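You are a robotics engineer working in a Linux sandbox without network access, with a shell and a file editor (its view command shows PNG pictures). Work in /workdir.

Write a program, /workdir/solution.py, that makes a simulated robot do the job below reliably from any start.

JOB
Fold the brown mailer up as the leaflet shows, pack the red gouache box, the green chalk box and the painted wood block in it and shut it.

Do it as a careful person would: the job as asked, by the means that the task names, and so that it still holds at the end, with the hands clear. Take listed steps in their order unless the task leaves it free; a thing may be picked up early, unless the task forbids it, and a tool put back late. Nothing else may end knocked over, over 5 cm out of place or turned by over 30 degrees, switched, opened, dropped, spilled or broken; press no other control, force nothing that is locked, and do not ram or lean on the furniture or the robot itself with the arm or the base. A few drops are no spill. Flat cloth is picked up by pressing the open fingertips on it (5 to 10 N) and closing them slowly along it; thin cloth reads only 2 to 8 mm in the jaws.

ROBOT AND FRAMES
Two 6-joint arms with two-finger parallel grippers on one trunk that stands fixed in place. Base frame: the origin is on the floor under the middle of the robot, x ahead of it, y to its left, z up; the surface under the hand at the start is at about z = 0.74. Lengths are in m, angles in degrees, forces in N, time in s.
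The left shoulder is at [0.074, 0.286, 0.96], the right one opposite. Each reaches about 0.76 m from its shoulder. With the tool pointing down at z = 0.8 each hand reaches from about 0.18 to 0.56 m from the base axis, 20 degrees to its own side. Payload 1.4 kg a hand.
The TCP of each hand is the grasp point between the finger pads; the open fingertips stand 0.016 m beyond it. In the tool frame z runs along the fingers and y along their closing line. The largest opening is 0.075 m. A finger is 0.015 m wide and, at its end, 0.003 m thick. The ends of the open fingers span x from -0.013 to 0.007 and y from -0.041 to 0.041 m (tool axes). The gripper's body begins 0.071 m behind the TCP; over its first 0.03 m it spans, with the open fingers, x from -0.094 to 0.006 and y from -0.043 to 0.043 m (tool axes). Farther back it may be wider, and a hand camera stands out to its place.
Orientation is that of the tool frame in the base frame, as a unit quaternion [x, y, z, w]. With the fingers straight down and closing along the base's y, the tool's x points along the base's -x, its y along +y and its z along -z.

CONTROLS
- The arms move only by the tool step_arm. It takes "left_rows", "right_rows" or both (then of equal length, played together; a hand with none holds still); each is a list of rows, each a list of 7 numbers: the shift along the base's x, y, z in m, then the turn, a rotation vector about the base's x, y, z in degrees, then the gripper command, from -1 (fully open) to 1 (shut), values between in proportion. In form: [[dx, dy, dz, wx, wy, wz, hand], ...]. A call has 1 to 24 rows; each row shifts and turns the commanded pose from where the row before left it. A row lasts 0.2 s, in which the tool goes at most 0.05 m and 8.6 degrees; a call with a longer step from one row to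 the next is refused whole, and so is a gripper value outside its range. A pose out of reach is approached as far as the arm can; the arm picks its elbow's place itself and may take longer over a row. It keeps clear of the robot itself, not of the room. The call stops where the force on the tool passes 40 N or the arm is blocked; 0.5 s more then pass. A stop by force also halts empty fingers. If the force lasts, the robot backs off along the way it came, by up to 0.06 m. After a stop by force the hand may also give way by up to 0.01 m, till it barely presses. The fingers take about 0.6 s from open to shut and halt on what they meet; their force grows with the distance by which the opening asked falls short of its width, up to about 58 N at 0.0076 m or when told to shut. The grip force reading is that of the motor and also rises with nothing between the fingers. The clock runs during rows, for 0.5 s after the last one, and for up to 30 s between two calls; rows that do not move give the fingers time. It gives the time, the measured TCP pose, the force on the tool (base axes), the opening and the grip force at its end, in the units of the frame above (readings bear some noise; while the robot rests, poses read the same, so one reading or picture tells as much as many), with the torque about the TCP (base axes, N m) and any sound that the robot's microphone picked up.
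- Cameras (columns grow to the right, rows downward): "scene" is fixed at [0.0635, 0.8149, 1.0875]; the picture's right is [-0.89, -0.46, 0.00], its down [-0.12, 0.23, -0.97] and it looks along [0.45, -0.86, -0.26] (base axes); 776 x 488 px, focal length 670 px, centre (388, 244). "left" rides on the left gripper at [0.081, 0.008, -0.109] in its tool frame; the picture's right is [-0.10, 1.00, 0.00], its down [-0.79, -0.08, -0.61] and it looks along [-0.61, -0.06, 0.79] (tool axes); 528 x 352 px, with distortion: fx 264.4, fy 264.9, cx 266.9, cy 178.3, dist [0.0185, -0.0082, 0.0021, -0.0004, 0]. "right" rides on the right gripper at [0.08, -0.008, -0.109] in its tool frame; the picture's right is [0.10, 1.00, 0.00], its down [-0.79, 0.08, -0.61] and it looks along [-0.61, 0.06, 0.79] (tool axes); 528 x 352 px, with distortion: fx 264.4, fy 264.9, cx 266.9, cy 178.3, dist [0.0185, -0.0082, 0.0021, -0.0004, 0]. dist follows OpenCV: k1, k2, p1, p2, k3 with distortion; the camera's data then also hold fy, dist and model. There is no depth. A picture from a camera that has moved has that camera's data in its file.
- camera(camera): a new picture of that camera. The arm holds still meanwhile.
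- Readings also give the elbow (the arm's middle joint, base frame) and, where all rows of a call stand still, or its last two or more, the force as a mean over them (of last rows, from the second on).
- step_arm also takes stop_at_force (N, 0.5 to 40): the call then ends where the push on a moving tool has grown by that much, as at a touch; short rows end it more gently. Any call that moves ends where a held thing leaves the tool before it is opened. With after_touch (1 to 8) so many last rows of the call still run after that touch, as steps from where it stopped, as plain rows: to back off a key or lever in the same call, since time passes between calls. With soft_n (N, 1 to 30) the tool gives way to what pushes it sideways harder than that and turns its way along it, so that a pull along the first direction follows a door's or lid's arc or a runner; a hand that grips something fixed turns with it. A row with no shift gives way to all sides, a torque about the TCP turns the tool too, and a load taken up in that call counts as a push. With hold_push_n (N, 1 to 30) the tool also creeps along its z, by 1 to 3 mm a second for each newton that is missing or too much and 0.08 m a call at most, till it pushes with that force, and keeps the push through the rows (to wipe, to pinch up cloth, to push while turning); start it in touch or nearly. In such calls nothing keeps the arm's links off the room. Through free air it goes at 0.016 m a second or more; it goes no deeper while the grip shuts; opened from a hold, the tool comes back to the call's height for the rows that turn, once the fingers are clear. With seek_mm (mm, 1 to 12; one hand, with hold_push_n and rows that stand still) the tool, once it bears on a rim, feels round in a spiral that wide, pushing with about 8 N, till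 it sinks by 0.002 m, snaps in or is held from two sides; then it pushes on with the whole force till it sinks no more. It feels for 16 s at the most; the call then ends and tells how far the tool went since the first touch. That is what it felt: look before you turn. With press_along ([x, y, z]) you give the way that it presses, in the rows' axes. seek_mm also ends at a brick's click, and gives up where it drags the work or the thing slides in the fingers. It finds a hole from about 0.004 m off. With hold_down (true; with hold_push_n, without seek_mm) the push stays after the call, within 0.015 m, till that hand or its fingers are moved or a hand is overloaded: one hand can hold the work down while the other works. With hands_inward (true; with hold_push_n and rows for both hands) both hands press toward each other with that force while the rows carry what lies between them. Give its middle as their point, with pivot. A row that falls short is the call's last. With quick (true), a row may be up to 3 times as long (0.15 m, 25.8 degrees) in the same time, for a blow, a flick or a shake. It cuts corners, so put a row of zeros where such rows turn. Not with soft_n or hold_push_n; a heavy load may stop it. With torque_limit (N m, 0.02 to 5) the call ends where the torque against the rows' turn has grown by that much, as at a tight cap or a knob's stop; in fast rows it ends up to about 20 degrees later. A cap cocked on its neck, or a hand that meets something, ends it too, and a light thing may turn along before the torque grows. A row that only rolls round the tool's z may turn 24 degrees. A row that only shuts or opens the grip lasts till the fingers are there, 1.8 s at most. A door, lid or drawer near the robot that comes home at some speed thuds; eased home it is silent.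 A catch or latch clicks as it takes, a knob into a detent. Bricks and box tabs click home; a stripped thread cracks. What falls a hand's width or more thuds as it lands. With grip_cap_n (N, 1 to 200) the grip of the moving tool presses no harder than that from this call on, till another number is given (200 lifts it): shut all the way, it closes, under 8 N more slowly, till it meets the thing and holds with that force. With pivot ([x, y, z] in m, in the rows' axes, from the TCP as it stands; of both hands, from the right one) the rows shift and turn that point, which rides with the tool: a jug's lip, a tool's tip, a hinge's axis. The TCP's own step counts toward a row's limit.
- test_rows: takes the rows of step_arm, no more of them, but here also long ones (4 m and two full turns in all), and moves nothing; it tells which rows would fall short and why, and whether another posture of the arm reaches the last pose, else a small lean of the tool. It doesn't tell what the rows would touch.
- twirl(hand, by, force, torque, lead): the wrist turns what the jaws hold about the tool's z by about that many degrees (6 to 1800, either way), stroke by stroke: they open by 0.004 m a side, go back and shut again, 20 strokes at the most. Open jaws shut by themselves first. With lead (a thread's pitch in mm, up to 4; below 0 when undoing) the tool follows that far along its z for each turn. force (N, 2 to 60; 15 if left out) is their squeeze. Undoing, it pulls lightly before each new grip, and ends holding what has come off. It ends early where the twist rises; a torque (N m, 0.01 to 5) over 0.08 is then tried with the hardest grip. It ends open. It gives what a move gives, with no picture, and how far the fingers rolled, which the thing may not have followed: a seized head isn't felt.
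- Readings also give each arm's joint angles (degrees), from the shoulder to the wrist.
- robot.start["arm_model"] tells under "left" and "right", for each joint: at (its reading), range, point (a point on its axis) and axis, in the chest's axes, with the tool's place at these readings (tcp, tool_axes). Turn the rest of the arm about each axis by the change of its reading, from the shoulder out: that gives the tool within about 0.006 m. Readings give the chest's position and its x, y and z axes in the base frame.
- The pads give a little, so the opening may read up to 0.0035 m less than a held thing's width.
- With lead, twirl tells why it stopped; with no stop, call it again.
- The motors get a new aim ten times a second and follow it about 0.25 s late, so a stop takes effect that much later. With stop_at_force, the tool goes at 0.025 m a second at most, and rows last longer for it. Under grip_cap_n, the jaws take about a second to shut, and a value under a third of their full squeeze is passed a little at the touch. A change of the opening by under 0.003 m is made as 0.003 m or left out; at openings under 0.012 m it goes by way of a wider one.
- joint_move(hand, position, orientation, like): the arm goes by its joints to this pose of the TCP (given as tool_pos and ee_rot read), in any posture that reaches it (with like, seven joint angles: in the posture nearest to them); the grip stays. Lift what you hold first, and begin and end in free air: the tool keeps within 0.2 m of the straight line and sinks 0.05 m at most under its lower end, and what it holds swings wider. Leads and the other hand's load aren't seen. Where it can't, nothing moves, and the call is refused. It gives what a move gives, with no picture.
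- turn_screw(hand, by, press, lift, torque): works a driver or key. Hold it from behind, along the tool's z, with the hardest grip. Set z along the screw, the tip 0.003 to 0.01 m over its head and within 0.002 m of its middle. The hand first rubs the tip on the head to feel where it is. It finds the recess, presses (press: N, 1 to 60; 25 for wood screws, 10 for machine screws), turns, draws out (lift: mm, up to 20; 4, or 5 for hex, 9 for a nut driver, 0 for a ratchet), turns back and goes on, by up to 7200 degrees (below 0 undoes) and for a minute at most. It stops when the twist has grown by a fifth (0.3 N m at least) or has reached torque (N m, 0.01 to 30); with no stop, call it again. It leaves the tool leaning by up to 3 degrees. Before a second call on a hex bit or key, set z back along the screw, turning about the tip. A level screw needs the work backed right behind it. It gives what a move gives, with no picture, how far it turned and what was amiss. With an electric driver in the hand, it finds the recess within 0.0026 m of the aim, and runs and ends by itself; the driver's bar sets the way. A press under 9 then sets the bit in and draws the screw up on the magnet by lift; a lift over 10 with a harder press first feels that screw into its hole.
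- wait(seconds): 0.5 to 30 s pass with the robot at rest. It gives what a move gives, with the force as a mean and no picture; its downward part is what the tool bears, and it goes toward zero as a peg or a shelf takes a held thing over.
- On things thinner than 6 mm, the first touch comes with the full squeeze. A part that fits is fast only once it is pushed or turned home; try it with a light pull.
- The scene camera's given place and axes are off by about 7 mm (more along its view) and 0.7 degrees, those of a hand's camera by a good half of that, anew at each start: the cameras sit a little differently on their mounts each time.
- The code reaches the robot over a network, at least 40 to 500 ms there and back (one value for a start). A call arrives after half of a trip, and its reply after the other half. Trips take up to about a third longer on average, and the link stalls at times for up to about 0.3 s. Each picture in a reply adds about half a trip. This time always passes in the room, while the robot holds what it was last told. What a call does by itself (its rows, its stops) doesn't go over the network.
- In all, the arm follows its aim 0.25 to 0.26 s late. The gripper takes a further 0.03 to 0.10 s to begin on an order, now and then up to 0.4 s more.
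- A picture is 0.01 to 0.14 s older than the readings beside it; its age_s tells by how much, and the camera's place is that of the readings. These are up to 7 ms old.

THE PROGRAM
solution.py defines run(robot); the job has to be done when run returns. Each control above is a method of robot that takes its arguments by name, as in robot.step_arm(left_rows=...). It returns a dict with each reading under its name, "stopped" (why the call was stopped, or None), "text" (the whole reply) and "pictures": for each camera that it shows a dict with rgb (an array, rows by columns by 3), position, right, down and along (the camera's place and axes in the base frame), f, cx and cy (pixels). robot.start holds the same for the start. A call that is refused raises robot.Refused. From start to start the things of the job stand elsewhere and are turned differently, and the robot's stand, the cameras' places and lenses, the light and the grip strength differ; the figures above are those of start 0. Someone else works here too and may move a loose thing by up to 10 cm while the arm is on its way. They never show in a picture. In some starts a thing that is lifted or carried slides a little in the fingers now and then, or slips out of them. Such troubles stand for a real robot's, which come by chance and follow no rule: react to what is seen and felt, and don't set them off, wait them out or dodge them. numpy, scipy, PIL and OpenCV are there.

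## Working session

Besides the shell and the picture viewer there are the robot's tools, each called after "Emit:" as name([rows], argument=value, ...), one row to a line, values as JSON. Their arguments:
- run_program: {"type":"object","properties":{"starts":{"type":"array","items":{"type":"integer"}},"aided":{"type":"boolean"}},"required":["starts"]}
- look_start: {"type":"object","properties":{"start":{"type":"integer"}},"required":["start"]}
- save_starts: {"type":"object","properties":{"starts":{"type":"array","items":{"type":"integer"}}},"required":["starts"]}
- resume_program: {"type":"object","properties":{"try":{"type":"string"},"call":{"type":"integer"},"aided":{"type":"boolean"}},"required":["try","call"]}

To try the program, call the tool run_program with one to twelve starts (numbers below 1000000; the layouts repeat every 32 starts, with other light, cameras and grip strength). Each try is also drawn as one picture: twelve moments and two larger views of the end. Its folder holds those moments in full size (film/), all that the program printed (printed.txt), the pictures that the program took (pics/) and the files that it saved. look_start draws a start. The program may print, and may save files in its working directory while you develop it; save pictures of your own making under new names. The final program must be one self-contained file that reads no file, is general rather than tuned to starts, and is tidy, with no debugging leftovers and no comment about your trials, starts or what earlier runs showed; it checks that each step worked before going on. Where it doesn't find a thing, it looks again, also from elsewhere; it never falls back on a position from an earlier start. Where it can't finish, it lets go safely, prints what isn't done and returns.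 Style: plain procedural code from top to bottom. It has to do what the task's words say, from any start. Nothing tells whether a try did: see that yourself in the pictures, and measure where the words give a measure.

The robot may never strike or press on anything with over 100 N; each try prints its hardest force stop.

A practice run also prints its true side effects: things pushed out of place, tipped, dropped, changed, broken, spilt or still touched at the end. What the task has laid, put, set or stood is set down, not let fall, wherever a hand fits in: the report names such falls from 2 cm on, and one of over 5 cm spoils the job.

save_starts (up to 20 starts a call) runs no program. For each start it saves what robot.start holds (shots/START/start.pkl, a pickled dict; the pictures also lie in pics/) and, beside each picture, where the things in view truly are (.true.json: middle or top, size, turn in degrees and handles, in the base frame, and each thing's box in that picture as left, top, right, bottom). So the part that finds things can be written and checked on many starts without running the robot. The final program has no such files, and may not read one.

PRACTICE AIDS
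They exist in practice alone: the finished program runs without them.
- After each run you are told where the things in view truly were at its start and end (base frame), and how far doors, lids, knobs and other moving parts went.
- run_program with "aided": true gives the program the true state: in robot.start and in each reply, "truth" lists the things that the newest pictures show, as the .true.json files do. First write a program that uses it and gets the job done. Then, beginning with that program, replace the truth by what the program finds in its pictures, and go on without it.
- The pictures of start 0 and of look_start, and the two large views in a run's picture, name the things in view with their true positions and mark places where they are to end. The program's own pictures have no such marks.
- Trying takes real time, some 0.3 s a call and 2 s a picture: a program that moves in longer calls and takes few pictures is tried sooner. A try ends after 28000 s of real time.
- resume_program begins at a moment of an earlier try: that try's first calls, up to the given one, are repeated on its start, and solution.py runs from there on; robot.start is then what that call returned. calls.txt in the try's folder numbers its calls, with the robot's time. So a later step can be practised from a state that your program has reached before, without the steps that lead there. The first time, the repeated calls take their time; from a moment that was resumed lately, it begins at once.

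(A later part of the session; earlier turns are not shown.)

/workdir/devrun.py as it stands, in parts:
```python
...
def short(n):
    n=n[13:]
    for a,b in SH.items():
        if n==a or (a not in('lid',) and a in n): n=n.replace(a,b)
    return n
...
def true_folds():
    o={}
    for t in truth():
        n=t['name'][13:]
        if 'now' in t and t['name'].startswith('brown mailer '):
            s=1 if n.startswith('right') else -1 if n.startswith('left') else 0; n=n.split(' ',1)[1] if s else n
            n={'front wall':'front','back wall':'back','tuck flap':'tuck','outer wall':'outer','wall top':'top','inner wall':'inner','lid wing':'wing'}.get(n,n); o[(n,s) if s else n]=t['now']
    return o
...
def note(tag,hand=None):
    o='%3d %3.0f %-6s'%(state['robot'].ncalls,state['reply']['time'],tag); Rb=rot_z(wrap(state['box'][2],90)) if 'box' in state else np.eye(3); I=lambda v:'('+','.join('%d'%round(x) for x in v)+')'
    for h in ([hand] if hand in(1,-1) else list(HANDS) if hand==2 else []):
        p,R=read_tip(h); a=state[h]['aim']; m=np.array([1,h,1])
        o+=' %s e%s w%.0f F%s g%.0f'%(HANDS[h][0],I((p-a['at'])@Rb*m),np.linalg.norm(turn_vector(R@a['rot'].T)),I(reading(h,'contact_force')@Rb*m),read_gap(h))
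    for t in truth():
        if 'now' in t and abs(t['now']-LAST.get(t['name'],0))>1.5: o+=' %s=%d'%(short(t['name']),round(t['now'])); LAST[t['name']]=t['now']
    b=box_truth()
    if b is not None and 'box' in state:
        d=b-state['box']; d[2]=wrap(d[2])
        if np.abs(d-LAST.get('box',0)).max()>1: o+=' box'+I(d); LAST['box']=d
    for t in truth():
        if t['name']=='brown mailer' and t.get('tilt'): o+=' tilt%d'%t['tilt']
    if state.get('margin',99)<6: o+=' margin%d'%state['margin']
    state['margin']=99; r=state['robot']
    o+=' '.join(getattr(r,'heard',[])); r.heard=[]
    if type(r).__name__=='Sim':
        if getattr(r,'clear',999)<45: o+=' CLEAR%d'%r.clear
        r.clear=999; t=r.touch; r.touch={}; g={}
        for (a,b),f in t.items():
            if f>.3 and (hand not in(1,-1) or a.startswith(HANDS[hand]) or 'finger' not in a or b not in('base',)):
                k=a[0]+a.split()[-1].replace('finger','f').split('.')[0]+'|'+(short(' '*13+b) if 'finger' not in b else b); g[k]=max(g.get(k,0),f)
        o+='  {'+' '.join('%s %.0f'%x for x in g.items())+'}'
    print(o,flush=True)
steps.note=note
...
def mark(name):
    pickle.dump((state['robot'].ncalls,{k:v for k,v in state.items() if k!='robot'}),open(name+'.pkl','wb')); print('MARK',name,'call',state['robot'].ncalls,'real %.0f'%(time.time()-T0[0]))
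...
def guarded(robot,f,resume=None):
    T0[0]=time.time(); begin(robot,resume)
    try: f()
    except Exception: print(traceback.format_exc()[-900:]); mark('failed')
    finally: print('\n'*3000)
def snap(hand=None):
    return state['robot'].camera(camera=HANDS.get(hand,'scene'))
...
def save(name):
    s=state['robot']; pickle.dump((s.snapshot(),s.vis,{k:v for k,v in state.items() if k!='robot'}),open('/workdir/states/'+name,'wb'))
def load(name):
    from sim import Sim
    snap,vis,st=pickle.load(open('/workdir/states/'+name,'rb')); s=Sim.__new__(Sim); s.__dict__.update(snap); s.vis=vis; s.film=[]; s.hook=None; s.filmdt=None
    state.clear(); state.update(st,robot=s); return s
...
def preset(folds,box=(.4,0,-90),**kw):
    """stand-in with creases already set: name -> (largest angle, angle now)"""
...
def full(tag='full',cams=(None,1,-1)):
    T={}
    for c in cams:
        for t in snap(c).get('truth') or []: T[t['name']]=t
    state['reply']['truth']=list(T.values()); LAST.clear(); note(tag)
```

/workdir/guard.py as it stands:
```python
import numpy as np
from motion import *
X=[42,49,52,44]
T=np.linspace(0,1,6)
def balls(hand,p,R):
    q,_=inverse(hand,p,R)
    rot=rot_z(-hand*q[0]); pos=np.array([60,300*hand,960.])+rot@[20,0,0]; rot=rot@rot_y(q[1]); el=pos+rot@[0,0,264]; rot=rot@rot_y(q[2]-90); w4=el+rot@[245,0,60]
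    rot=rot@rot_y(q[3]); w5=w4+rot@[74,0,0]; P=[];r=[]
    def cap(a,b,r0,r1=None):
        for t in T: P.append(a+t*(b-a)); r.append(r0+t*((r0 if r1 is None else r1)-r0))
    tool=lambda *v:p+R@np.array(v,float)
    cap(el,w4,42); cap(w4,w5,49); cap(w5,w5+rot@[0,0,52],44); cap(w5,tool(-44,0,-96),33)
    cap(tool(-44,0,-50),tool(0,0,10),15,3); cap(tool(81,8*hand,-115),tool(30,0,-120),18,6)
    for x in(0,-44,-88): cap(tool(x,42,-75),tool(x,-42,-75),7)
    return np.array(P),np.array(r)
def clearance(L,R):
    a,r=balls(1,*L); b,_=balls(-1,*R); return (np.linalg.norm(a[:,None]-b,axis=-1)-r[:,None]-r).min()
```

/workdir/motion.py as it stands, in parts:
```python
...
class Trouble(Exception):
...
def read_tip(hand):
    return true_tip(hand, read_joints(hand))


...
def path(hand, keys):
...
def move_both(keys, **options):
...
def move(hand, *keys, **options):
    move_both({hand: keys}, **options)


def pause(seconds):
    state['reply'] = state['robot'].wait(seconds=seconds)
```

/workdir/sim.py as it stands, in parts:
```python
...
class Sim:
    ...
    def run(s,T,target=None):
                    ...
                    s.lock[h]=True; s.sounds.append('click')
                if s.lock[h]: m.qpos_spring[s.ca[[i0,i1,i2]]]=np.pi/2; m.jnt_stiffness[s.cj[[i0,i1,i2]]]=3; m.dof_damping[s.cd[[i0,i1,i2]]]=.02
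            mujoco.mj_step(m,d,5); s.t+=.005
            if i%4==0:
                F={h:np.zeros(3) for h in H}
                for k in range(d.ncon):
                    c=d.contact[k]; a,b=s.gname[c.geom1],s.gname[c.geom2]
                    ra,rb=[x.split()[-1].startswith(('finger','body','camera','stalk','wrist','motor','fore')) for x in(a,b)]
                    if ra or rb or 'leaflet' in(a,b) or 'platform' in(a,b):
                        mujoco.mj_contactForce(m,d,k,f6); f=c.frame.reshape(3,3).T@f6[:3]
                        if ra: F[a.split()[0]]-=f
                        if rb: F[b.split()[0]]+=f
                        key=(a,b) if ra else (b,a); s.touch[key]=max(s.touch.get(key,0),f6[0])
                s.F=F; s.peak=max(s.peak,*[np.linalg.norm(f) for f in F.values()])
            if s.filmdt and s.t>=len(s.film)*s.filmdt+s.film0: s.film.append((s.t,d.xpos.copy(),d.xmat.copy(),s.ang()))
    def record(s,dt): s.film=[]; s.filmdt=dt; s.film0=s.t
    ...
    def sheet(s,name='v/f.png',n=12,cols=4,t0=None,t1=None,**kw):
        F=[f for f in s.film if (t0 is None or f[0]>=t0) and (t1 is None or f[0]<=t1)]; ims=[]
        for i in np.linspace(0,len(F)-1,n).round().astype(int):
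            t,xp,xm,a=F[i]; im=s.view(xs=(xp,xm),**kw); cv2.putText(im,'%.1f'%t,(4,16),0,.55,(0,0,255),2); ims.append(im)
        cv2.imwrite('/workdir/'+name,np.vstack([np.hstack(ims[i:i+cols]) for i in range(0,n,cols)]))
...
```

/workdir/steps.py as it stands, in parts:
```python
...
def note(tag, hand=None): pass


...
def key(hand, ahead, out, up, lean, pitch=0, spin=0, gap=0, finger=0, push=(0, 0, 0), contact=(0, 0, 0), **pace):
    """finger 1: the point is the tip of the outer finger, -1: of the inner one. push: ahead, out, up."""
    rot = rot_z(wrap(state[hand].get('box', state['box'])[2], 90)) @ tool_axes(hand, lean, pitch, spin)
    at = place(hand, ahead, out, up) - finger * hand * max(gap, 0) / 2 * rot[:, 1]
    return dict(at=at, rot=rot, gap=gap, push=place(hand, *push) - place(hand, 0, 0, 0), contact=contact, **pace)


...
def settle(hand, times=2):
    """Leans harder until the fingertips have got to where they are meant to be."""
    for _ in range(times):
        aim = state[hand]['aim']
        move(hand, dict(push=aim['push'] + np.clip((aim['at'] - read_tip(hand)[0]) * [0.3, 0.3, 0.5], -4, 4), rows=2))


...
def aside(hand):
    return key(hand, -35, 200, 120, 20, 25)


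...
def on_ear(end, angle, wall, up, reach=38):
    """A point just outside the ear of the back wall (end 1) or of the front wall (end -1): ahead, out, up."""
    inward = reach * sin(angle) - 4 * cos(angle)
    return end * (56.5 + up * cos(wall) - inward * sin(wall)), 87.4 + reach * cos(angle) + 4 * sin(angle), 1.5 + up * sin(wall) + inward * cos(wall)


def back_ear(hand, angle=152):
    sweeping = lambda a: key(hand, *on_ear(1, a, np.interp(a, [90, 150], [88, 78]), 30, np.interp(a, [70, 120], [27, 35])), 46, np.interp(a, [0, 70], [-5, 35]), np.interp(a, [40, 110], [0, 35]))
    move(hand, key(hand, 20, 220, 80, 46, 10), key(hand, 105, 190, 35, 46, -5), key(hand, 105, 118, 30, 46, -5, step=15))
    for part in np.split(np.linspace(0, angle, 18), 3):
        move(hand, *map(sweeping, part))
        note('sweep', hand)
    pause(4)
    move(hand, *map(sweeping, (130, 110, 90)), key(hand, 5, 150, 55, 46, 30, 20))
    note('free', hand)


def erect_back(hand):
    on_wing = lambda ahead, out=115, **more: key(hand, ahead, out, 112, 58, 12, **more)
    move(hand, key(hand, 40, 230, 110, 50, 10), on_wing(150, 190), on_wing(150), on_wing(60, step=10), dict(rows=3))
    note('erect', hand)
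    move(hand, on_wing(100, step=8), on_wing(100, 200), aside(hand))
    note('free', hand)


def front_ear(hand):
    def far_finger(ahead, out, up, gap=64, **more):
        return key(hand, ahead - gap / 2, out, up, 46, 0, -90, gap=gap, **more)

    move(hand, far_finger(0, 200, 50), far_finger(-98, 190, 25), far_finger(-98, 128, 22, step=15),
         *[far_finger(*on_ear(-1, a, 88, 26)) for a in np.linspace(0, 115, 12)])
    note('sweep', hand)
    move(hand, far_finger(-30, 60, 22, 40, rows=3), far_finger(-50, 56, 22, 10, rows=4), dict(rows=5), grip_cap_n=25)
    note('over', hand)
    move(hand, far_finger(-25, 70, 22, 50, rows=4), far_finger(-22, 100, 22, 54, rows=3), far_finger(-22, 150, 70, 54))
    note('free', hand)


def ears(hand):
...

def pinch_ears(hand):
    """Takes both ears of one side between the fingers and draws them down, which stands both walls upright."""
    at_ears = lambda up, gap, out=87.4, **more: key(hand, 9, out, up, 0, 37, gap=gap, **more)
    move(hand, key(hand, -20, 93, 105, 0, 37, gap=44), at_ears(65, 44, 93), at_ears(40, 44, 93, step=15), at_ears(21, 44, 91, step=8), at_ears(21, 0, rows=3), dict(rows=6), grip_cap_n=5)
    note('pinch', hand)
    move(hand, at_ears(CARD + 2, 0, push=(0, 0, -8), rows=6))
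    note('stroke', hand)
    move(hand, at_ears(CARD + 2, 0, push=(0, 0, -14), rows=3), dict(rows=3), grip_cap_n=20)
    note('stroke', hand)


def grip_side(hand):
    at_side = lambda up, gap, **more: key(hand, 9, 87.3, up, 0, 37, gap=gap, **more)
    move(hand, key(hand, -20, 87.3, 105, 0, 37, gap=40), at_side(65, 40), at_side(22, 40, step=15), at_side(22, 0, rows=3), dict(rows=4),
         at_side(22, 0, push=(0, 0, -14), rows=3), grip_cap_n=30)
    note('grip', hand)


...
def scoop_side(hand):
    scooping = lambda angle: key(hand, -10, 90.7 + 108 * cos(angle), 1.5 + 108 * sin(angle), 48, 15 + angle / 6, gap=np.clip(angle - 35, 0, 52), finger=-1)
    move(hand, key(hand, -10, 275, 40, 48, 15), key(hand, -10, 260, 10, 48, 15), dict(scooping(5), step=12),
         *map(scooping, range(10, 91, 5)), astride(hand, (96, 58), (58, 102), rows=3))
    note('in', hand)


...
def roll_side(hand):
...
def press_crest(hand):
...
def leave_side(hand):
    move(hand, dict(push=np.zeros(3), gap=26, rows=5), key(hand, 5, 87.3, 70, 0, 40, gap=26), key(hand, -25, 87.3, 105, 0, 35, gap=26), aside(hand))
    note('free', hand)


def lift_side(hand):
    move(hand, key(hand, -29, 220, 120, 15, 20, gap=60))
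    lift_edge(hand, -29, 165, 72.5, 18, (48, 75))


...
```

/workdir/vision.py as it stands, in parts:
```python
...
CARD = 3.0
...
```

```bash
cd /workdir && cat > solution.py <<'EOF'
import sys; sys.path.insert(0,'/workdir')
from devrun import *
def tell():
    T=true_folds(); print('     ',' '.join('%s=%.0f'%(k if isinstance(k,str) else k[0][:3]+'%+d'%k[1],v) for k,v in T.items() if 'wing' not in k),'tips up',[round(read_tip(h)[0][2]-TABLE) for h in HANDS]); return T
def need(ok,what):
    if not ok: raise Trouble(what)
def go():
    move(1,aside(1)); move(-1,aside(-1)); full()
    pinch_ears(-1); full(); snap(-1); lift_side(1); mark('lifted'); full(); need(true_folds().get(('inner',-1),0)+true_folds().get(('top',-1),0)+true_folds().get(('outer',-1),0)>8,'lift')
    scoop_side(1); mark('scooped'); roll_side(1); tell(); mark('rolled'); press_crest(1); tell(); snap(); leave_side(1); full(); mark('left'); T=tell()
    need(T.get(('top',-1),0)>70,'no latch')
    leave_side(-1); grip_side(1); lift_side(-1); scoop_side(-1); roll_side(-1); tell(); press_crest(-1); tell(); leave_side(-1); leave_side(1); full(); mark('sides')
def run(robot): guarded(robot,go,('034_start15','ears'))
EOF
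```

```text
(no output)
```

Emit:
resume_program(try="runs/034_start15", call=151, aided=true)

```text
start 15: the program ran to its end; ended at 388 s after 36 calls; force stops 0; side effects: order box right front ear is still touched; order box right back ear is still touched; picture: runs/040_start15/film.png
truly, at the start (base frame, m): brown mailer middle [0.4, -0.052, 0.741], turned -86.0 degrees; red gouache box middle [0.382, -0.353, 0.748], turned -162.0 degrees; brown mailer inside top [0.404, -0.051, 0.743], turned -86.0 degrees; green chalk box middle [0.55, -0.374, 0.748], turned -155.0 degrees; painted wood block middle [0.47, 0.342, 0.748], turned 14.0 degrees; brown mailer left front ear middle [0.303, 0.055, 0.741], turned to -0.0 degrees (shut 90.0, open 0.0); brown mailer left outer wall middle [0.391, 0.074, 0.741], turned to -0.0 degrees (shut 90.0, open 0.0); brown mailer left wall top middle [0.389, 0.111, 0.741], turned to 0.0 degrees (shut 90.0, open 0.0); brown mailer left inner wall middle [0.386, 0.149, 0.741], turned to 0.0 degrees (shut 90.0, open 0.0); brown mailer front wall middle [0.309, -0.058, 0.741], turned to 0.0 degrees (shut 90.0, open 0.0); brown mailer left back ear middle [0.482, 0.067, 0.741], turned to 0.0 degrees (shut 90.0, open 0.0); brown mailer right front ear middle [0.318, -0.17, 0.741], turned to -0.0 degrees (shut 90.0, open 0.0); brown mailer back wall middle [0.491, -0.045, 0.741], turned to -0.0 degrees (shut 90.0, open 0.0); brown mailer right outer wall middle [0.408, -0.177, 0.741], turned to -0.0 degrees (shut 90.0, open 0.0); brown mailer left lid wing middle [0.573, 0.065, 0.741], turned to 0.0 degrees (shut 90.0, open 0.0); brown mailer right wall top middle [0.411, -0.215, 0.741], turned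 to 0.0 degrees (shut 90.0, open 0.0)
truly, at the end (base frame, m): brown mailer middle [0.401, -0.006, 0.742], turned -93.0 degrees; red gouache box middle [0.382, -0.353, 0.748], turned -162.0 degrees; brown mailer inside top [0.405, -0.006, 0.743], turned -93.0 degrees; green chalk box middle [0.55, -0.374, 0.748], turned -155.0 degrees; painted wood block middle [0.47, 0.342, 0.748], turned 14.0 degrees; brown mailer right front ear middle [0.361, -0.092, 0.777], turned to 87.9 degrees (shut 90.0, open 0.0); brown mailer right back ear middle [0.428, -0.095, 0.775], turned to 88.2 degrees (shut 90.0, open 0.0); brown mailer right outer wall middle [0.394, -0.131, 0.742], turned to 0.1 degrees (shut 90.0, open 0.0); brown mailer right wall top middle [0.392, -0.169, 0.742], turned to -0.0 degrees (shut 90.0, open 0.0); brown mailer front wall middle [0.341, -0.002, 0.775], turned to 83.3 degrees (shut 90.0, open 0.0); brown mailer back wall middle [0.458, -0.009, 0.776], turned to 89.4 degrees (shut 90.0, open 0.0); brown mailer left inner wall middle [0.411, 0.172, 0.781], turned to 58.7 degrees (shut 90.0, open 0.0); brown mailer right inner wall middle [0.39, -0.206, 0.742], turned to 0.0 degrees (shut 90.0, open 0.0); brown mailer right lid wing middle [0.452, -0.114, 0.865], turned to 1.4 degrees (shut 90.0, open 0.0); brown mailer left front ear middle [0.36, 0.106, 0.776], turned to 31.6 degrees (shut 90.0, open 0.0); brown mailer left lid wing middle [0.463, 0.096, 0.865], turned to 1.4 degrees (shut 90.0, open 0.0)
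truly, parts that move: brown mailer left front ear turns from 90 (shut) to 0 (open) degrees: -0 at the start, -6.2 to 168.3 on the way, 31.6 at the end; brown mailer left outer wall turns from 90 (shut) to 0 (open) degrees: -0 at the start, -0 to 23.7 on the way, 4.5 at the end; brown mailer left wall top turns from 90 (shut) to 0 (open) degrees: 0 at the start, -0.1 to 19.6 on the way, 7.1 at the end; brown mailer left inner wall turns from 90 (shut) to 0 (open) degrees: 0 at the start, -0.1 to 83.6 on the way, 58.7 at the end; brown mailer front wall turns from 90 (shut) to 0 (open) degrees: 0 at the start, 0 to 138 on the way, 83.3 at the end; brown mailer left back ear turns from 90 (shut) to 0 (open) degrees: 0 at the start, -11.8 to 141.6 on the way, 70.7 at the end; brown mailer right front ear turns from 90 (shut) to 0 (open) degrees: -0 at the start, -6.2 to 167.9 on the way, 87.9 at the end; brown mailer back wall turns from 90 (shut) to 0 (open) degrees: -0 at the start, -0 to 140.7 on the way, 89.4 at the end
```

```bash
cd /workdir && ./last
```

```text
/workdir/runs/040_start15
156 330 full   lfe=85 rfe=84 lbe=82 box(-1,-4,0)
157 335 pinch  r e(-1,1,-3) w1 F(-2,2,1) g10 rbe=84 F=76 B=80
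158 337 stroke r e(-1,0,2) w1 F(0,2,20) g3 rfe=87 rbe=87 F=83 B=90 box(3,-2,-2)
159 339 stroke r e(-4,2,0) w1 F(0,4,25) g3
162 339 full   rfe=87 rbe=87 F=83 B=90 lfe=85 box(3,-2,-2)
166 349 top    l e(-2,0,-4) w1 F(0,6,1) g61 lI=27 lt=20
169 360 top    l e(-1,-6,-7) w2 F(-1,4,2) g60 lI=63 lO=2 lbe=82
170 362 set    l e(-3,6,-4) w2 F(2,-1,0) g60 lI=29 lt=6 lO=0
MARK lifted call 170 real 237
173 362 full   rfe=88 rbe=88 lI=29 lt=6 F=83 B=90 lfe=85 box(4,-2,-2)
175 370 in     l e(1,0,-1) w1 F(-1,0,2) g58 lfe=88 lbe=82 lI=84 lO=6
MARK scooped call 175 real 304
176 372 100    l e(2,-7,1) w2 F(-1,1,1) g52 lfe=83
177 373 140    l e(-1,-1,0) w1 F(-1,2,1) g40 lfe=67 lbe=80 lI=60
178 374 150    l e(2,0,1) w1 F(-3,1,2) g26 lbe=77 lfe=61
      fro+1=88 bac-1=77 bac+1=89 out+1=0 fro-1=61 out-1=6 top+1=-0 top-1=7 back=90 front=83 inn-1=60 tips up [29, 6]
MARK rolled call 178 real 335
179 377 16N    l e(-5,7,-3) w4 F(-2,-1,21) g20 lbe=75 lfe=24
180 379 drag   l e(-9,12,-7) w4 F(-9,10,26) g35 lO=3 lbe=71 lfe=4
181 381 22     l e(-7,5,-7) w3 F(-1,-3,17) g21 lfe=3
182 384 shut   l e(-7,-4,-7) w2 F(0,-3,12) g0 lO=4 lfe=16
      fro+1=88 bac+1=89 out+1=0 bac-1=71 out-1=4 fro-1=16 top+1=-0 top-1=7 front=83 back=90 inn-1=59 inn+1=0 tips up [3, 6]
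184 387 free   l e(6,2,0) w2 F(3,0,-1) g0 lfe=32
187 387 full   rfe=88 rbe=88 F=83 B=89 lI=59 lfe=32 lt=7 box(4,-2,-2)
MARK left call 187 real 430
      fro+1=88 bac+1=88 out+1=0 top+1=-0 front=83 back=89 inn-1=59 inn+1=0 fro-1=32 top-1=7 tips up [120, 6]
Traceback (most recent call last):
  File "/workdir/devrun.py", line 76, in guarded
    try: f()
         ~^^
  File "solution.py", line 11, in go
    need(T.get(('top',-1),0)>70,'no latch')
    ~~~~^^^^^^^^^^^^^^^^^^^^^^^^^^^^^^^^^^^
  File "solution.py", line 6, in need
    if not ok: raise Trouble(what)
               ^^^^^^^^^^^^^^^^^^^
motion.Trouble: no latch
MARK failed call 187 real 430
```

```bash
cd /workdir && grep -v '^\s*$' runs/034_start15/printed.txt | cut -c1-200 | tail -32; ls runs/034_start15 runs/040_start15 runs/040_start15/film; grep -v '^\s*$' runs/037_start15/printed.txt | cut -c1-200 | tail -32
```

```text
131 280 hold   l e(-1,1,-3) w1 F(0,0,18) g0
133 285 sweep  r e(3,8,-5) w2 F(2,1,-2) g0 rbe=34 B=90
134 286 sweep  r e(3,9,-6) w2 F(0,1,2) g0 rbe=86 B=85
135 288 sweep  r e(0,4,-4) w1 F(-2,1,1) g0 rbe=139 B=65
137 295 free   r e(6,1,5) w2 F(1,-1,0) g0 rbe=80
139 303 sweep  r e(2,7,-5) w2 F(-1,3,1) g64 rfe=105
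140 306 over   r e(3,4,-3) w2 F(1,1,0) g10 rfe=168 F=89
141 309 free   r e(8,-2,8) w2 F(-1,0,-1) g53 F=76 rfe=85
143 317 erect  r e(4,3,-5) w1 F(5,1,-2) g0 rW=9 B=92
144 319 free   r e(1,-1,-1) w1 F(-3,-1,1) g0 B=80 rW=2
148 324 look  
      agree 390 front 83/? back 82/?
151 324 full   lfe=85 rfe=84 rbe=80 lbe=82 box(-1,-4,0)
MARK ears call 151 real 519
152 329 hold   r e(-2,3,0) w1 F(-2,4,25) g0 F=76 B=80
154 337 top    l e(-1,-1,-3) w1 F(0,5,0) g60 lI=31 lt=16
157 348 top    l e(-1,-7,-6) w2 F(-1,4,1) g60 lI=63 lO=4
158 350 set    l e(-3,3,-4) w1 F(4,0,-1) g60 lI=29 lt=3 lO=0
MARK lifted call 158 real 607
159 354 scoop  l e(-3,3,-5) w2 F(2,2,-2) g0 lI=43 lt=9 lO=21
160 357 90     l e(2,0,0) w1 F(-1,2,2) g50 lI=54 lt=12 lO=64
161 359 in     l e(1,-1,2) w1 F(0,1,3) g57 lt=9 lI=44 lfe=90 lO=90 lbe=90 B=79
162 360 65     l e(3,-2,2) w2 F(-1,1,1) g60 lt=15 lI=61 lfe=96 lO=92 lbe=97
163 362 100    l e(3,-1,3) w1 F(-2,1,2) g51 lI=87 lfe=98 lbe=100
164 363 140    l e(3,-1,3) w1 F(-2,2,2) g40 lI=118 lfe=91 lbe=91
165 365 150    l e(3,-1,12) w1 F(-3,3,7) g26 lI=126 lt=22
166 367 near   l e(5,-3,14) w1 F(-2,1,13) g21 lI=124 lt=33
167 369 shut   l e(5,-2,14) w1 F(-1,1,11) g19 lt=37
168 371 down   l e(2,1,15) w1 F(-3,2,27) g15 lt=44 F=78
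169 373 free   l e(3,-3,1) w1 F(-1,0,0) g26 lI=73 lt=20 lfe=85 lO=51 lbe=82
172 373 full   rfe=84 lI=72 F=78 rbe=80 lt=20 lfe=85 B=79 lO=50 lbe=82 box(-1,-4,0)
MARK rolled call 172 real 734
runs/034_start15:
calls.txt
ears.pics
ears.pkl
film
film.png
lifted.pkl
pics
printed.txt
rolled.pkl
solution.py

runs/040_start15:
calls.txt
failed.pkl
film
film.png
left.pkl
lifted.pkl
pics
printed.txt
rolled.pkl
scooped.pkl
solution.py

runs/040_start15/film:
00_0s.png
01_27s.png
02_51s.png
03_79s.png
04_109s.png
05_137s.png
06_169s.png
07_211s.png
08_269s.png
09_330s.png
10_362s.png
11_388s.png
162 361 5      l e(1,-1,-2) w2 F(-4,4,9) g0 lI=96 lO=69
163 363 12     l e(2,1,0) w3 F(-4,8,21) g0
164 366 free   l e(9,3,-2) w2 F(-2,-1,0) g0 lI=53 lt=4 lO=34
165 370 in     l e(1,-2,1) w1 F(-3,2,1) g48 lI=60 lO=89 lfe=89 lbe=89 B=78
166 371 70     l e(3,-2,3) w1 F(-2,1,1) g51 lt=9 lI=78
167 372 100    l e(3,-2,3) w1 F(-2,2,2) g51 lI=98 lt=12 lO=91 lfe=93 lbe=93
168 374 140    l e(3,-1,4) w1 F(-2,2,1) g40 lI=123 lfe=90 lbe=90
169 375 150    l e(5,0,11) w1 F(0,0,14) g28 lI=127 lt=23
170 377 shut   l e(5,-4,14) w1 F(-2,1,14) g23 lI=123 lt=34
171 379 58     l e(4,-1,13) w1 F(-1,2,12) g14 lt=45
172 381 free   l e(-1,-1,1) w1 F(-1,1,-2) g27 lI=72 lt=20 lfe=85 lO=51 lbe=82
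175 381 full   rfe=84 lI=72 F=78 rbe=80 lt=20 lfe=85 B=78 lO=51 lbe=82 box(-1,-4,0)
MARK left call 175 real 159
177 386 hold   l e(-2,-1,-3) w1 F(0,2,18) g0 lO=45 lI=91 lt=24 box(2,-4,-2)
179 394 top    r e(5,-30,-9) w7 F(-1,1,-3) g60
182 405 top    r e(-2,5,-4) w1 F(-2,4,3) g60 rI=49 rt=19
183 407 set    r e(-1,3,-2) w1 F(2,-1,0) g60 rI=21 rt=5
185 415 in     r e(-3,4,-3) w1 F(2,1,2) g0 rI=32 rt=12 rfe=88 rO=86 rbe=88 B=77
186 417 flat   r e(-1,2,4) w1 F(-2,2,4) g0 rI=50 rt=26 rfe=106 rO=94 rbe=105
187 418 5      r e(-1,3,-2) w2 F(-2,4,7) g0 rI=54 rt=37
188 420 12     r e(-3,1,-3) w4 F(-1,5,23) g0 rI=25 rt=67 rfe=118 rbe=112
189 423 free   r e(10,2,0) w2 F(-2,-1,0) g0 rt=34 rO=52 rfe=84
190 427 in     r e(1,2,0) w1 F(-3,2,2) g48 rt=40 rI=30 rfe=88 rO=85 rbe=88
191 428 70     r e(3,-1,4) w2 F(-2,2,1) g51 rt=50 rI=37 rO=89 rbe=90
192 430 100    r e(3,-2,3) w1 F(-3,1,1) g51 rt=59 rI=52 rO=90 rfe=95 rbe=96
193 431 140    r e(3,-2,7) w2 F(-2,2,4) g40 rI=79 rt=57 rbe=94
194 432 150    r e(5,0,13) w1 F(-2,-1,15) g27 rI=102 rt=50 rfe=93
195 434 shut   r e(4,-4,17) w1 F(-2,1,18) g22 rI=112 rt=47 rfe=89 rbe=89
196 436 58     r e(4,0,16) w1 F(-2,1,15) g10 rI=125 rt=51
197 438 free   r e(3,-5,2) w2 F(0,0,-1) g26 rI=66 rt=35 rfe=85 rbe=81 rO=52
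200 438 full   lfe=85 F=78 rI=66 lO=45 rt=35 lbe=82 lI=91 rfe=85 B=77 rO=52 rbe=80 lt=24 box(2,-4,-2)
MARK right call 200 real 447
```

View /workdir/runs/040_start15/film.png

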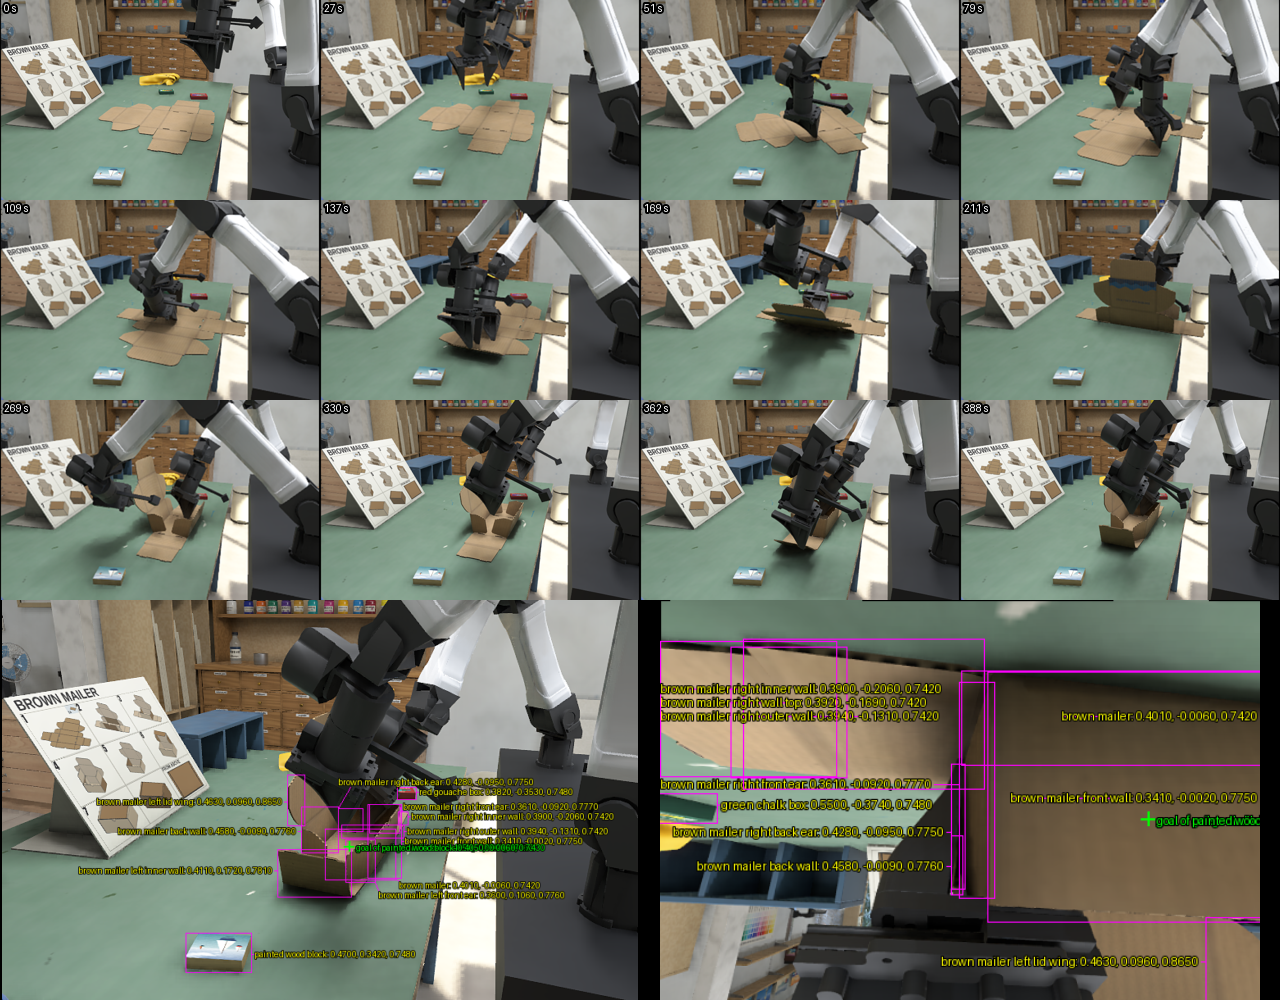

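```bash
cd /workdir
python3 - <<'EOF'
import re
s=open('steps.py').read()
a=s.index('def back_ear('); b=s.index('def erect_back(')
s=s[:a]+'''def back_ear(hand, angle=168):
    def sweeping(a):
        return key(hand, *on_ear(1, a, np.interp(a, [90, 168], [86, 60]), 30, np.interp(a, [70, 120], [27, 35])), 46, np.interp(a, [0, 70], [-5, 35]), np.interp(a, [40, 110], [0, 35]))

    move(hand, key(hand, 20, 220, 80, 46, 10), key(hand, 105, 190, 35, 46, -5), key(hand, 105, 118, 30, 46, -5, step=15))
    for part in np.split(np.linspace(0, angle, 21), 3):
        move(hand, *map(sweeping, part))
        note('sweep', hand)
    settle(hand, 1)
    pause(4)
    note('dwelt', hand)
    move(hand, *map(sweeping, (150, 130, 110, 90)), key(hand, 5, 150, 55, 46, 30, 20))
    note('free', hand)


'''+s[b:]
s=s.replace("far_finger(-50, 56, 22, 10, rows=4), dict(rows=5), grip_cap_n=25)\n","far_finger(-50, 56, 22, 10, rows=4), dict(rows=15), grip_cap_n=25)\n")
a=s.index('def pinch_ears('); b=s.index('def grip_side(')
s=s[:a]+'''def square_ears():
    """Each hand takes both ears of its side between the fingers and draws them down, which stands ears and walls upright."""
    def both(*keys, **options):
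        move_both({hand: [key(hand, ahead, out, up, 0, 37, gap=gap, **more) for ahead, out, up, gap, more in keys] for hand in HANDS}, **options)
        note('square', 2)

    both((-20, 88, 105, 50, {}), (9, 88, 65, 50, {}), (9, 88, 40, 50, dict(step=15)), (9, 88, 21, 50, dict(step=8)), (9, 87.4, 21, 0, dict(rows=3)), (9, 87.4, 21, 0, dict(rows=6)), grip_cap_n=5)
    both((9, 87.4, CARD + 2, 0, dict(push=(0, 0, -8), rows=6)))
    both((9, 87.4, CARD + 2, 0, dict(push=(0, 0, -14), rows=3)), (9, 87.4, CARD + 2, 0, dict(push=(0, 0, -14), rows=3)), grip_cap_n=20)


'''+s[b:]
open('steps.py','w').write(s)
EOF
cat > t3.py <<'EOF'
from devrun import *
s=preset({'front wall':(138,79),'back wall':(140,80),'tuck flap':(30,8)}); s.record(.5); t0=s.t
try:
    ears(1); ears(-1); save('ears'); square_ears(); leave_side(1); lift_side(1); scoop_side(1); save('in'); roll_side(1); press_crest(1); leave_side(1)
    grip_side(1); leave_side(-1)
    lift_side(-1); scoop_side(-1); roll_side(-1); press_crest(-1); leave_side(-1); leave_side(1); save('box')
except Trouble as e: print(e)
EOF
time python3 t3.py 2>&1 | cut -c1-220 | tail -70
```

```text
  3   3 preset F=79 B=80 T=9  {}
  4   7 hold   r e(0,1,3) w0 F(0,0,11) g0  {rf1|base 16 rf-1|base 16}
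  6  12 sweep  l e(1,2,0) w0 F(0,1,0) g0 B=86 lbe=53  {lf-1|lbe 1 lf1|lbe 1 rf-1|Lid 1}
  7  14 sweep  l e(1,4,-4) w1 F(0,2,-1) g0 B=84 lbe=106  {lf1|lbe 2 lf-1|lbe 1 rf-1|Lid 1}
  8  16 sweep  l e(2,2,0) w1 F(0,1,1) g0 B=58 lbe=166  {lf1|lbe 1 lf-1|lbe 1}
 10  21 dwelt  l e(-1,-1,-1) w0 F(-1,1,0) g0 lbe=164 box(2,1,0)  {lf1|lbe 1 lf-1|lbe 1}
 11  23 free   l e(2,3,2) w1 F(0,0,0) g0 B=60 lbe=103  {lf1|lbe 1 lf-1|lbe 1}
 13  32 sweep  l e(-7,39,-1) w9 F(-12,27,30) g63 F=93 lfe=54 box(4,1,-1)  {lf1|lfe 35 rf1|F 6}
 14  37 over   l e(6,4,-2) w2 F(0,0,1) g10 F=88 lfe=169  {lf1|lfe 33 rf1|F 5 lf-1|F 6}
 15  40 free   l e(4,1,3) w1 F(0,0,0) g54 F=81 lfe=103  {lf1|lfe 2 lf-1|F 1}
 17  47 erect  l e(3,0,1) w1 F(1,0,1) g0 B=90 Lid=3 lW=15 box(6,2,-1)  {lf-1|lW 7 rf-1|Lid 2}
 18  51 free   l e(0,-2,1) w0 F(0,0,0) g0 B=86 lW=4  {lf-1|lW 1 rf-1|Lid 2}
 20  58 hold   l e(1,1,3) w0 F(-6,3,31) g0 lfe=91  {lf1|lfe 3 lf-1|base 21 lf1|base 11}
 22  63 sweep  r e(0,2,-1) w0 F(0,1,0) g0 Lid=1 rbe=53  {lf1|lfe 1 rf1|rbe 1 rf-1|rbe 1 lf1|Lid 1}
 23  65 sweep  r e(1,4,-4) w1 F(0,0,0) g0 rbe=105  {lf1|lfe 1 rf1|rbe 1 rf-1|rbe 1 lf1|Lid 1}
 24  67 sweep  r e(2,1,1) w0 F(0,1,1) g0 B=61 rbe=165  {lf1|lfe 1 rf1|rbe 1 rf-1|rbe 1}
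 26  72 dwelt  r e(-3,-1,-4) w1 F(0,0,1) g0 rbe=162  {lf1|lfe 1 rf1|rbe 1 rf-1|rbe 1}
 27  74 free   r e(2,3,2) w1 F(0,0,0) g0 rbe=102 box(6,1,-1)  {lf1|lfe 1 rf1|rbe 1 rf-1|rbe 1}
 29  83 sweep  r e(0,2,-1) w1 F(0,1,0) g64 F=87 rfe=116  {lf1|lfe 1 rf-1|rfe 2 lf-1|F 2}
 30  88 over   r e(5,0,0) w1 F(0,0,0) g10 rfe=170  {rf-1|rfe 2 lf1|lfe 1 rf1|F 2}
 31  90 free   r e(4,1,3) w1 F(0,0,0) g54 F=82 rfe=105  {rf-1|rfe 1 rf1|F 1 lf1|lfe 1}
 33  98 erect  r e(2,0,1) w0 F(1,1,-1) g0 B=92 rW=7 box(6,-1,-1)  {lf1|lfe 1 rf1|rW 1 lf1|Lid 1}
 34 102 free   r e(0,-2,1) w0 F(0,0,0) g0 B=86 rW=3  {lf1|lfe 1 lf1|Lid 2 rf1|rW 1}
 36 110 square l e(-3,-1,-2) w1 F(0,1,3) g3 r e(-3,-1,-2) w1 F(-1,1,2) g4 rbe=92 rfe=92 lbe=90 CLEAR20  {lf1|base 11 lf1|lfe 3 lf-1|base 20 rf1|rbe 2 lf-1|lbe 2 lf-1|lfe 3 rf-1|rbe 5 lf1|lbe 2}
 37 111 square l e(-4,-1,2) w2 F(-5,1,20) g3 r e(-5,0,2) w2 F(-3,1,13) g3 F=87 B=92 CLEAR39  {lf1|lfe 6 lf1|lbe 6 lf-1|lfe 3 lf-1|lbe 6 rf1|rbe 4 rf-1|rbe 5 rf-1|rfe 2 rf1|rfe 2 lf1|base 9 lf1|lO 6 lf-1|base 6 rf1|base 4
 38 113 square l e(-4,-1,2) w1 F(-9,3,33) g3 r e(-5,0,1) w1 F(-10,3,34) g3  {lf1|base 9 lf1|lfe 5 lf1|lbe 5 lf1|lO 6 lf-1|base 9 lf-1|lfe 4 lf-1|lbe 5 rf1|base 15 rf1|rfe 4 rf1|rbe 7 rf-1|base 18 rf-1|rfe 5 rf-1|rbe 8}
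 39 116 free   l e(1,3,0) w1 F(0,0,0) g0  {lf1|base 10 lf1|lfe 4 lf1|lbe 4 lf1|lO 7 lf-1|base 14 lf-1|lfe 4 lf-1|lbe 5 rf1|rfe 3 rf1|rbe 8 rf-1|rfe 4 rf-1|rbe 10}
 42 126 top    l e(-2,-6,0) w1 F(0,4,3) g60 lt=7 lI=44  {rf1|rfe 3 rf1|rbe 8 rf-1|rfe 3 rf-1|rbe 10 lf1|table 13 lf1|lI 8}
 45 136 top    l e(-1,-11,-6) w3 F(0,1,0) g60 Lid=-1 lO=4 lt=9 lI=71 box(8,-1,0)  {lf1|lI 12 rf1|rfe 2 rf1|rbe 8 rf-1|rfe 3 rf-1|rbe 10 lf-1|lI 2 lf1|table 18 lmotor|T 1}
 46 138 set    l e(0,3,0) w1 F(0,0,0) g60 lO=2 lt=2 lI=38  {lmotor|T 1 lf1|lI 1 rf1|rfe 1 rf1|rbe 8 rf-1|rfe 2 rf-1|rbe 10}
 48 146 in     l e(48,69,-7) w19 F(2,18,4) g57 F=85 rbe=98 lO=39 lt=6 lI=52 lW=8 box(35,-27,-15)  {rf1|rfe 21 rf1|rbe 19 rf-1|rfe 7 rf-1|rbe 24 lf-1|lI 23 rf-1|rO 5}
 49 148 100    l e(29,37,10) w11 F(0,7,6) g52 lbe=132 lfe=114 lt=12 lI=112 lW=4 box(36,-30,-16)  {lf-1|lI 22 rf1|rfe 21 rf1|rbe 21 rf-1|rfe 1 rf-1|rbe 27 rf1|F 2}
 50 149 140    l e(24,22,32) w9 F(-6,8,15) g40 lbe=137 lfe=121 lO=43  {lf-1|lI 17 rf1|F 2 rf1|rbe 21 rf-1|rfe 0 rf-1|rbe 27 rf1|rfe 4}
 51 150 150    l e(24,11,43) w9 F(-10,7,20) g25 B=91 lbe=104 lfe=107 lO=40  {lf-1|lI 22 rf1|rfe 18 rf1|rbe 20 rf-1|rfe 1 rf-1|rbe 24}
 52 153 16N    l e(27,7,35) w8 F(-9,7,31) g20 rbe=101 rfe=94 lbe=93 lfe=117 lO=26 lI=137 box(38,-30,-17)  {lf-1|lI 32 rf1|rfe 25 rf1|rbe 24 rf-1|rfe 2 rf-1|rbe 34 lf-1|lfe 26 rf1|F 16}
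 53 156 drag   l e(28,0,19) w8 F(1,5,18) g36 F=79 lfe=172 lO=14 lI=152 CLEAR39  {lf-1|lfe 32 lf-1|lI 1 rf1|F 23 rf1|rbe 25 rf-1|rfe 1 rf-1|rbe 33 lf1|lI 3 lf-1|F 16 rf1|rfe 4}
 54 157 22     l e(24,-16,16) w7 F(4,-2,15) g22 F=76 lfe=174 lI=157  {lf1|lI 3 lf-1|F 9 lf-1|lfe 7 rf1|rfe 8 rf1|rbe 14 rf-1|rfe 3 rf-1|rbe 21}
 55 160 shut   l e(21,-21,15) w8 F(2,-2,16) g12 F=74 lO=13 lt=10 box(37,-28,-17)  {lf1|lI 1 lf-1|F 21 lf-1|lfe 5 rf1|rfe 19 rf1|rbe 14 rf-1|rfe 8 rf-1|rbe 19 lf1|F 23}
 56 163 free   l e(1,3,0) w1 F(0,0,0) g0 lfe=110 lO=11 lt=3 lI=97 box(36,-27,-16)  {lf1|F 23 lf1|lI 7 lf-1|F 20 lf-1|lfe 9 rf1|rfe 19 rf1|rbe 16 rf-1|rfe 7 rf-1|rbe 22}
 57 167 grip   l e(13,-13,11) w4 F(-7,2,31) g4 lfe=78  {rf1|rfe 8 rf1|rbe 13 rf-1|rfe 3 rf-1|rbe 23 lf-1|lfe 9 lf-1|F 25 lf1|lfe 29}
 58 170 free   r e(1,3,0) w1 F(0,0,0) g0 B=86 lfe=76  {lf1|lfe 23 lf-1|F 21 lf-1|lfe 16 rf1|base 28 rf1|rfe 8 rf1|rbe 10 rf-1|base 4 rf-1|rfe 3 rf-1|rbe 18}
 61 180 top    r e(8,-2,7) w2 F(2,4,4) g60 F=71 rt=5 rI=60 box(39,-26,-15)  {lf1|lfe 15 lf-1|F 21 lf-1|lfe 17 rf-1|table 11 rf-1|rI 10}
 64 190 top    r e(1,-13,-6) w3 F(0,1,0) g60 rO=12 rt=9 rI=83 lfe=78 lO=13 box(41,-27,-14) tilt6  {lf1|lfe 15 lf-1|F 20 lf-1|lfe 21 rf-1|rI 11 rf1|rI 2 rf-1|table 19}
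 65 192 set    r e(0,3,0) w1 F(0,0,0) g60 F=63 rO=2 rt=2 rI=46 box(42,-27,-14)  {lf1|lfe 15 lf-1|F 16 lf-1|lfe 21 rf-1|rI 1}
 67 200 in     r e(5,7,1) w2 F(-1,4,5) g58 F=55 B=79 rbe=141 rfe=103 rO=98 lfe=84 box(51,-23,-9)  {lf1|lfe 17 lf-1|F 14 lf-1|lfe 22 rf1|rI 1 rf-1|rO 8}
 68 202 100    r e(5,0,7) w1 F(-1,0,1) g52 B=65 rfe=124 rO=107 rt=8 rI=79 lfe=86 box(56,-21,-7)  {lf1|lfe 18 lf-1|F 20 lf-1|lfe 19 rf-1|rO 8 rf1|rI 3}
 69 203 140    r e(5,-13,20) w3 F(-13,2,24) g51 B=63 rbe=147 rfe=128 rO=111 rt=2 rI=91 lfe=88 box(63,-16,-4) tilt4  {lf1|lfe 19 lf-1|lfe 18 rf1|rI 25 rf-1|rO 22 lf-1|F 14}
 70 204 150    r e(9,-22,30) w5 F(-14,3,24) g54 rt=-1 rI=93 box(67,-13,-2) tilt2  {lf1|lfe 19 lf-1|lfe 15 rf1|rI 26 rf-1|rO 28}
 71 207 16N    r e(14,-29,45) w8 F(-26,-1,40) g58 B=60 rt=-4 rI=95 box(71,-11,-1)  {lf1|lfe 20 lf-1|lfe 26 rf1|rI 25 rf-1|rO 36 lf-1|F 18}
 72 210 drag   r e(16,-17,30) w8 F(3,5,18) g38 F=48 B=49 rfe=145 rO=119 rI=128 box(71,-10,-2) CLEAR39  {lf1|lfe 29 lf-1|lfe 23 rf1|rI 23 rf-1|rO 41 lf-1|F 26}
 73 211 22     r e(17,-21,30) w7 F(3,1,18) g37 F=43 rfe=143 rt=-8 rI=132 box(73,-10,-2)  {lf1|lfe 20 lf-1|F 16 lf-1|lfe 15 rf1|rI 24 rf-1|rO 43}
 74 214 shut   r e(17,-22,30) w7 F(-17,-1,31) g37 F=40 rfe=139  {lf1|lfe 11 lf-1|lfe 11 rf1|rI 24 rf-1|rO 38}
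 75 217 free   r e(1,-27,4) w7 F(4,-12,-9) g22 B=32 rbe=67 rfe=56 rO=50 rt=-3 lfe=95 lO=19 box(31,-83,-11) tilt21  {lf1|lfe 37 lf-1|lfe 98 rf1|rI 26 rf-1|rO 38 lf-1|F 62 rf-1|rt 21}
 76 220 free   l e(1,3,0) w1 F(0,0,0) g0 F=38 B=28 rbe=83 rfe=68 rO=65 rt=-25 rI=153 lfe=63 lI=89 box(39,-112,-13) tilt24  {lf1|lfe 13 lf-1|lfe 35 rf1|rI 25 rf-1|rO 25 rf-1|rt 21 lf1|lI 0}
real	1m36.244s
user	1m35.822s
sys	0m0.177s
```

```bash
cd /workdir && python3 - <<'EOF'
s=open('sim.py').read()
s=s.replace("""                    if ra or rb or 'leaflet' in(a,b) or 'platform' in(a,b):""","""                    if getattr(s,'cards',0) and not(ra or rb) and 'table' not in(a,b):
                        mujoco.mj_contactForce(m,d,k,f6); s.cards[a,b]=max(s.cards.get((a,b),0),f6[0])
                    if ra or rb or 'leaflet' in(a,b) or 'platform' in(a,b):""")
open('sim.py','w').write(s)
s=open('devrun.py').read()
s=s.replace("""        o+='  {'+' '.join('%s %.0f'%x for x in g.items())+'}'
""","""        o+='  {'+' '.join('%s %.0f'%x for x in g.items() if x[1]>SHOW[0])+'}'
        o+=' <'+' '.join('%s|%s %.0f'%(short(' '*13+a),short(' '*13+b),f) for (a,b),f in getattr(r,'cards',{}).items() if f>max(1,SHOW[0]))+'>'; r.cards={(0,0):0}
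""").replace("LAST={}","LAST={}; SHOW=[0]")
open('devrun.py','w').write(s)
EOF
cat > t4.py <<'EOF'
from devrun import *
s=load('ears'); s.record(.2); SHOW[0]=2
square_ears(); leave_side(1); lift_side(1); print(true_folds()); save('lifted'); t1=s.t; scoop_side(1)
s.sheet(name="v/f3.png",az=170,el=25,dist=.42,at=(.4,.1,.80),n=8,t0=t1+2,t1=s.t)
EOF
time python3 t4.py 2>&1 | cut -c1-300 | tail -70
```

```text
 36 110 square l e(-3,-1,-2) w1 F(0,1,3) g3 r e(-3,-1,-2) w1 F(-1,1,2) g4 F=82 B=86 T=9 rbe=92 rfe=92 rW=3 lbe=90 lfe=90 lW=4 box(5,-1,-2) CLEAR20  {lf1|base 11 lf1|lfe 3 lf-1|base 20 rf1|rbe 2 lf-1|lbe 2 lf-1|lfe 3 rf-1|rbe 5 lf1|lbe 2} <>
 37 111 square l e(-4,-1,2) w2 F(-5,1,20) g3 r e(-5,0,2) w2 F(-3,1,13) g3 F=87 B=92 CLEAR39  {lf1|lfe 6 lf1|lbe 6 lf-1|lfe 3 lf-1|lbe 6 rf1|rbe 4 rf-1|rbe 5 rf-1|rfe 2 lf1|base 9 lf1|lO 6 lf-1|base 6 rf1|base 4 rf-1|base 10} <base|rbe 5 base|lbe 5>
 38 113 square l e(-4,-1,2) w1 F(-9,3,33) g3 r e(-5,0,1) w1 F(-10,3,34) g3 box(7,-1,-1)  {lf1|base 9 lf1|lfe 5 lf1|lbe 5 lf1|lO 6 lf-1|base 9 lf-1|lfe 4 lf-1|lbe 5 rf1|base 15 rf1|rfe 4 rf1|rbe 7 rf-1|base 18 rf-1|rfe 5 rf-1|rbe 8} <>
 39 116 free   l e(1,3,0) w1 F(0,0,0) g0  {lf1|base 10 lf1|lfe 4 lf1|lbe 4 lf1|lO 7 lf-1|base 14 lf-1|lfe 4 lf-1|lbe 5 rf1|rfe 3 rf1|rbe 8 rf-1|rfe 4 rf-1|rbe 10} <>
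 42 126 top    l e(-2,-6,0) w1 F(0,4,3) g60 lt=7 lI=44  {rf1|rfe 3 rf1|rbe 8 rf-1|rfe 3 rf-1|rbe 10 lf1|table 13 lf1|lI 8} <>
 45 136 top    l e(-1,-11,-6) w3 F(0,1,0) g60 lO=4 lt=9 lI=71  {lf1|lI 12 rf1|rfe 2 rf1|rbe 8 rf-1|rfe 3 rf-1|rbe 10 lf1|table 18} <>
 46 138 set    l e(0,3,0) w1 F(0,0,0) g60 lO=2 lt=2 lI=38 box(8,-1,0)  {rf1|rbe 8 rf-1|rfe 2 rf-1|rbe 10} <>
{'front': 86.3, 'back': 92.0, 'lid': -0.0, 'tuck': 9.0, ('back ear', 1): 90.7, ('front ear', 1): 90.6, ('outer', 1): 0.2, ('top', 1): -0.0, ('inner', 1): -0.0, ('wing', 1): 2.7, ('back ear', -1): 90.7, ('front ear', -1): 90.2, ('outer', -1): 1.6, ('top', -1): 2.4, ('inner', -1): 38.3, ('wing', -1): 
 48 146 in     l e(48,69,-7) w19 F(2,18,4) g57 F=85 Lid=-2 rbe=98 lO=39 lt=6 lI=52 lW=8 box(35,-27,-15)  {rf1|rfe 21 rf1|rbe 19 rf-1|rfe 7 rf-1|rbe 24 lf-1|lI 23 rf-1|rO 5} <lW|lI 13>
real	0m15.906s
user	0m15.872s
sys	0m0.128s
```

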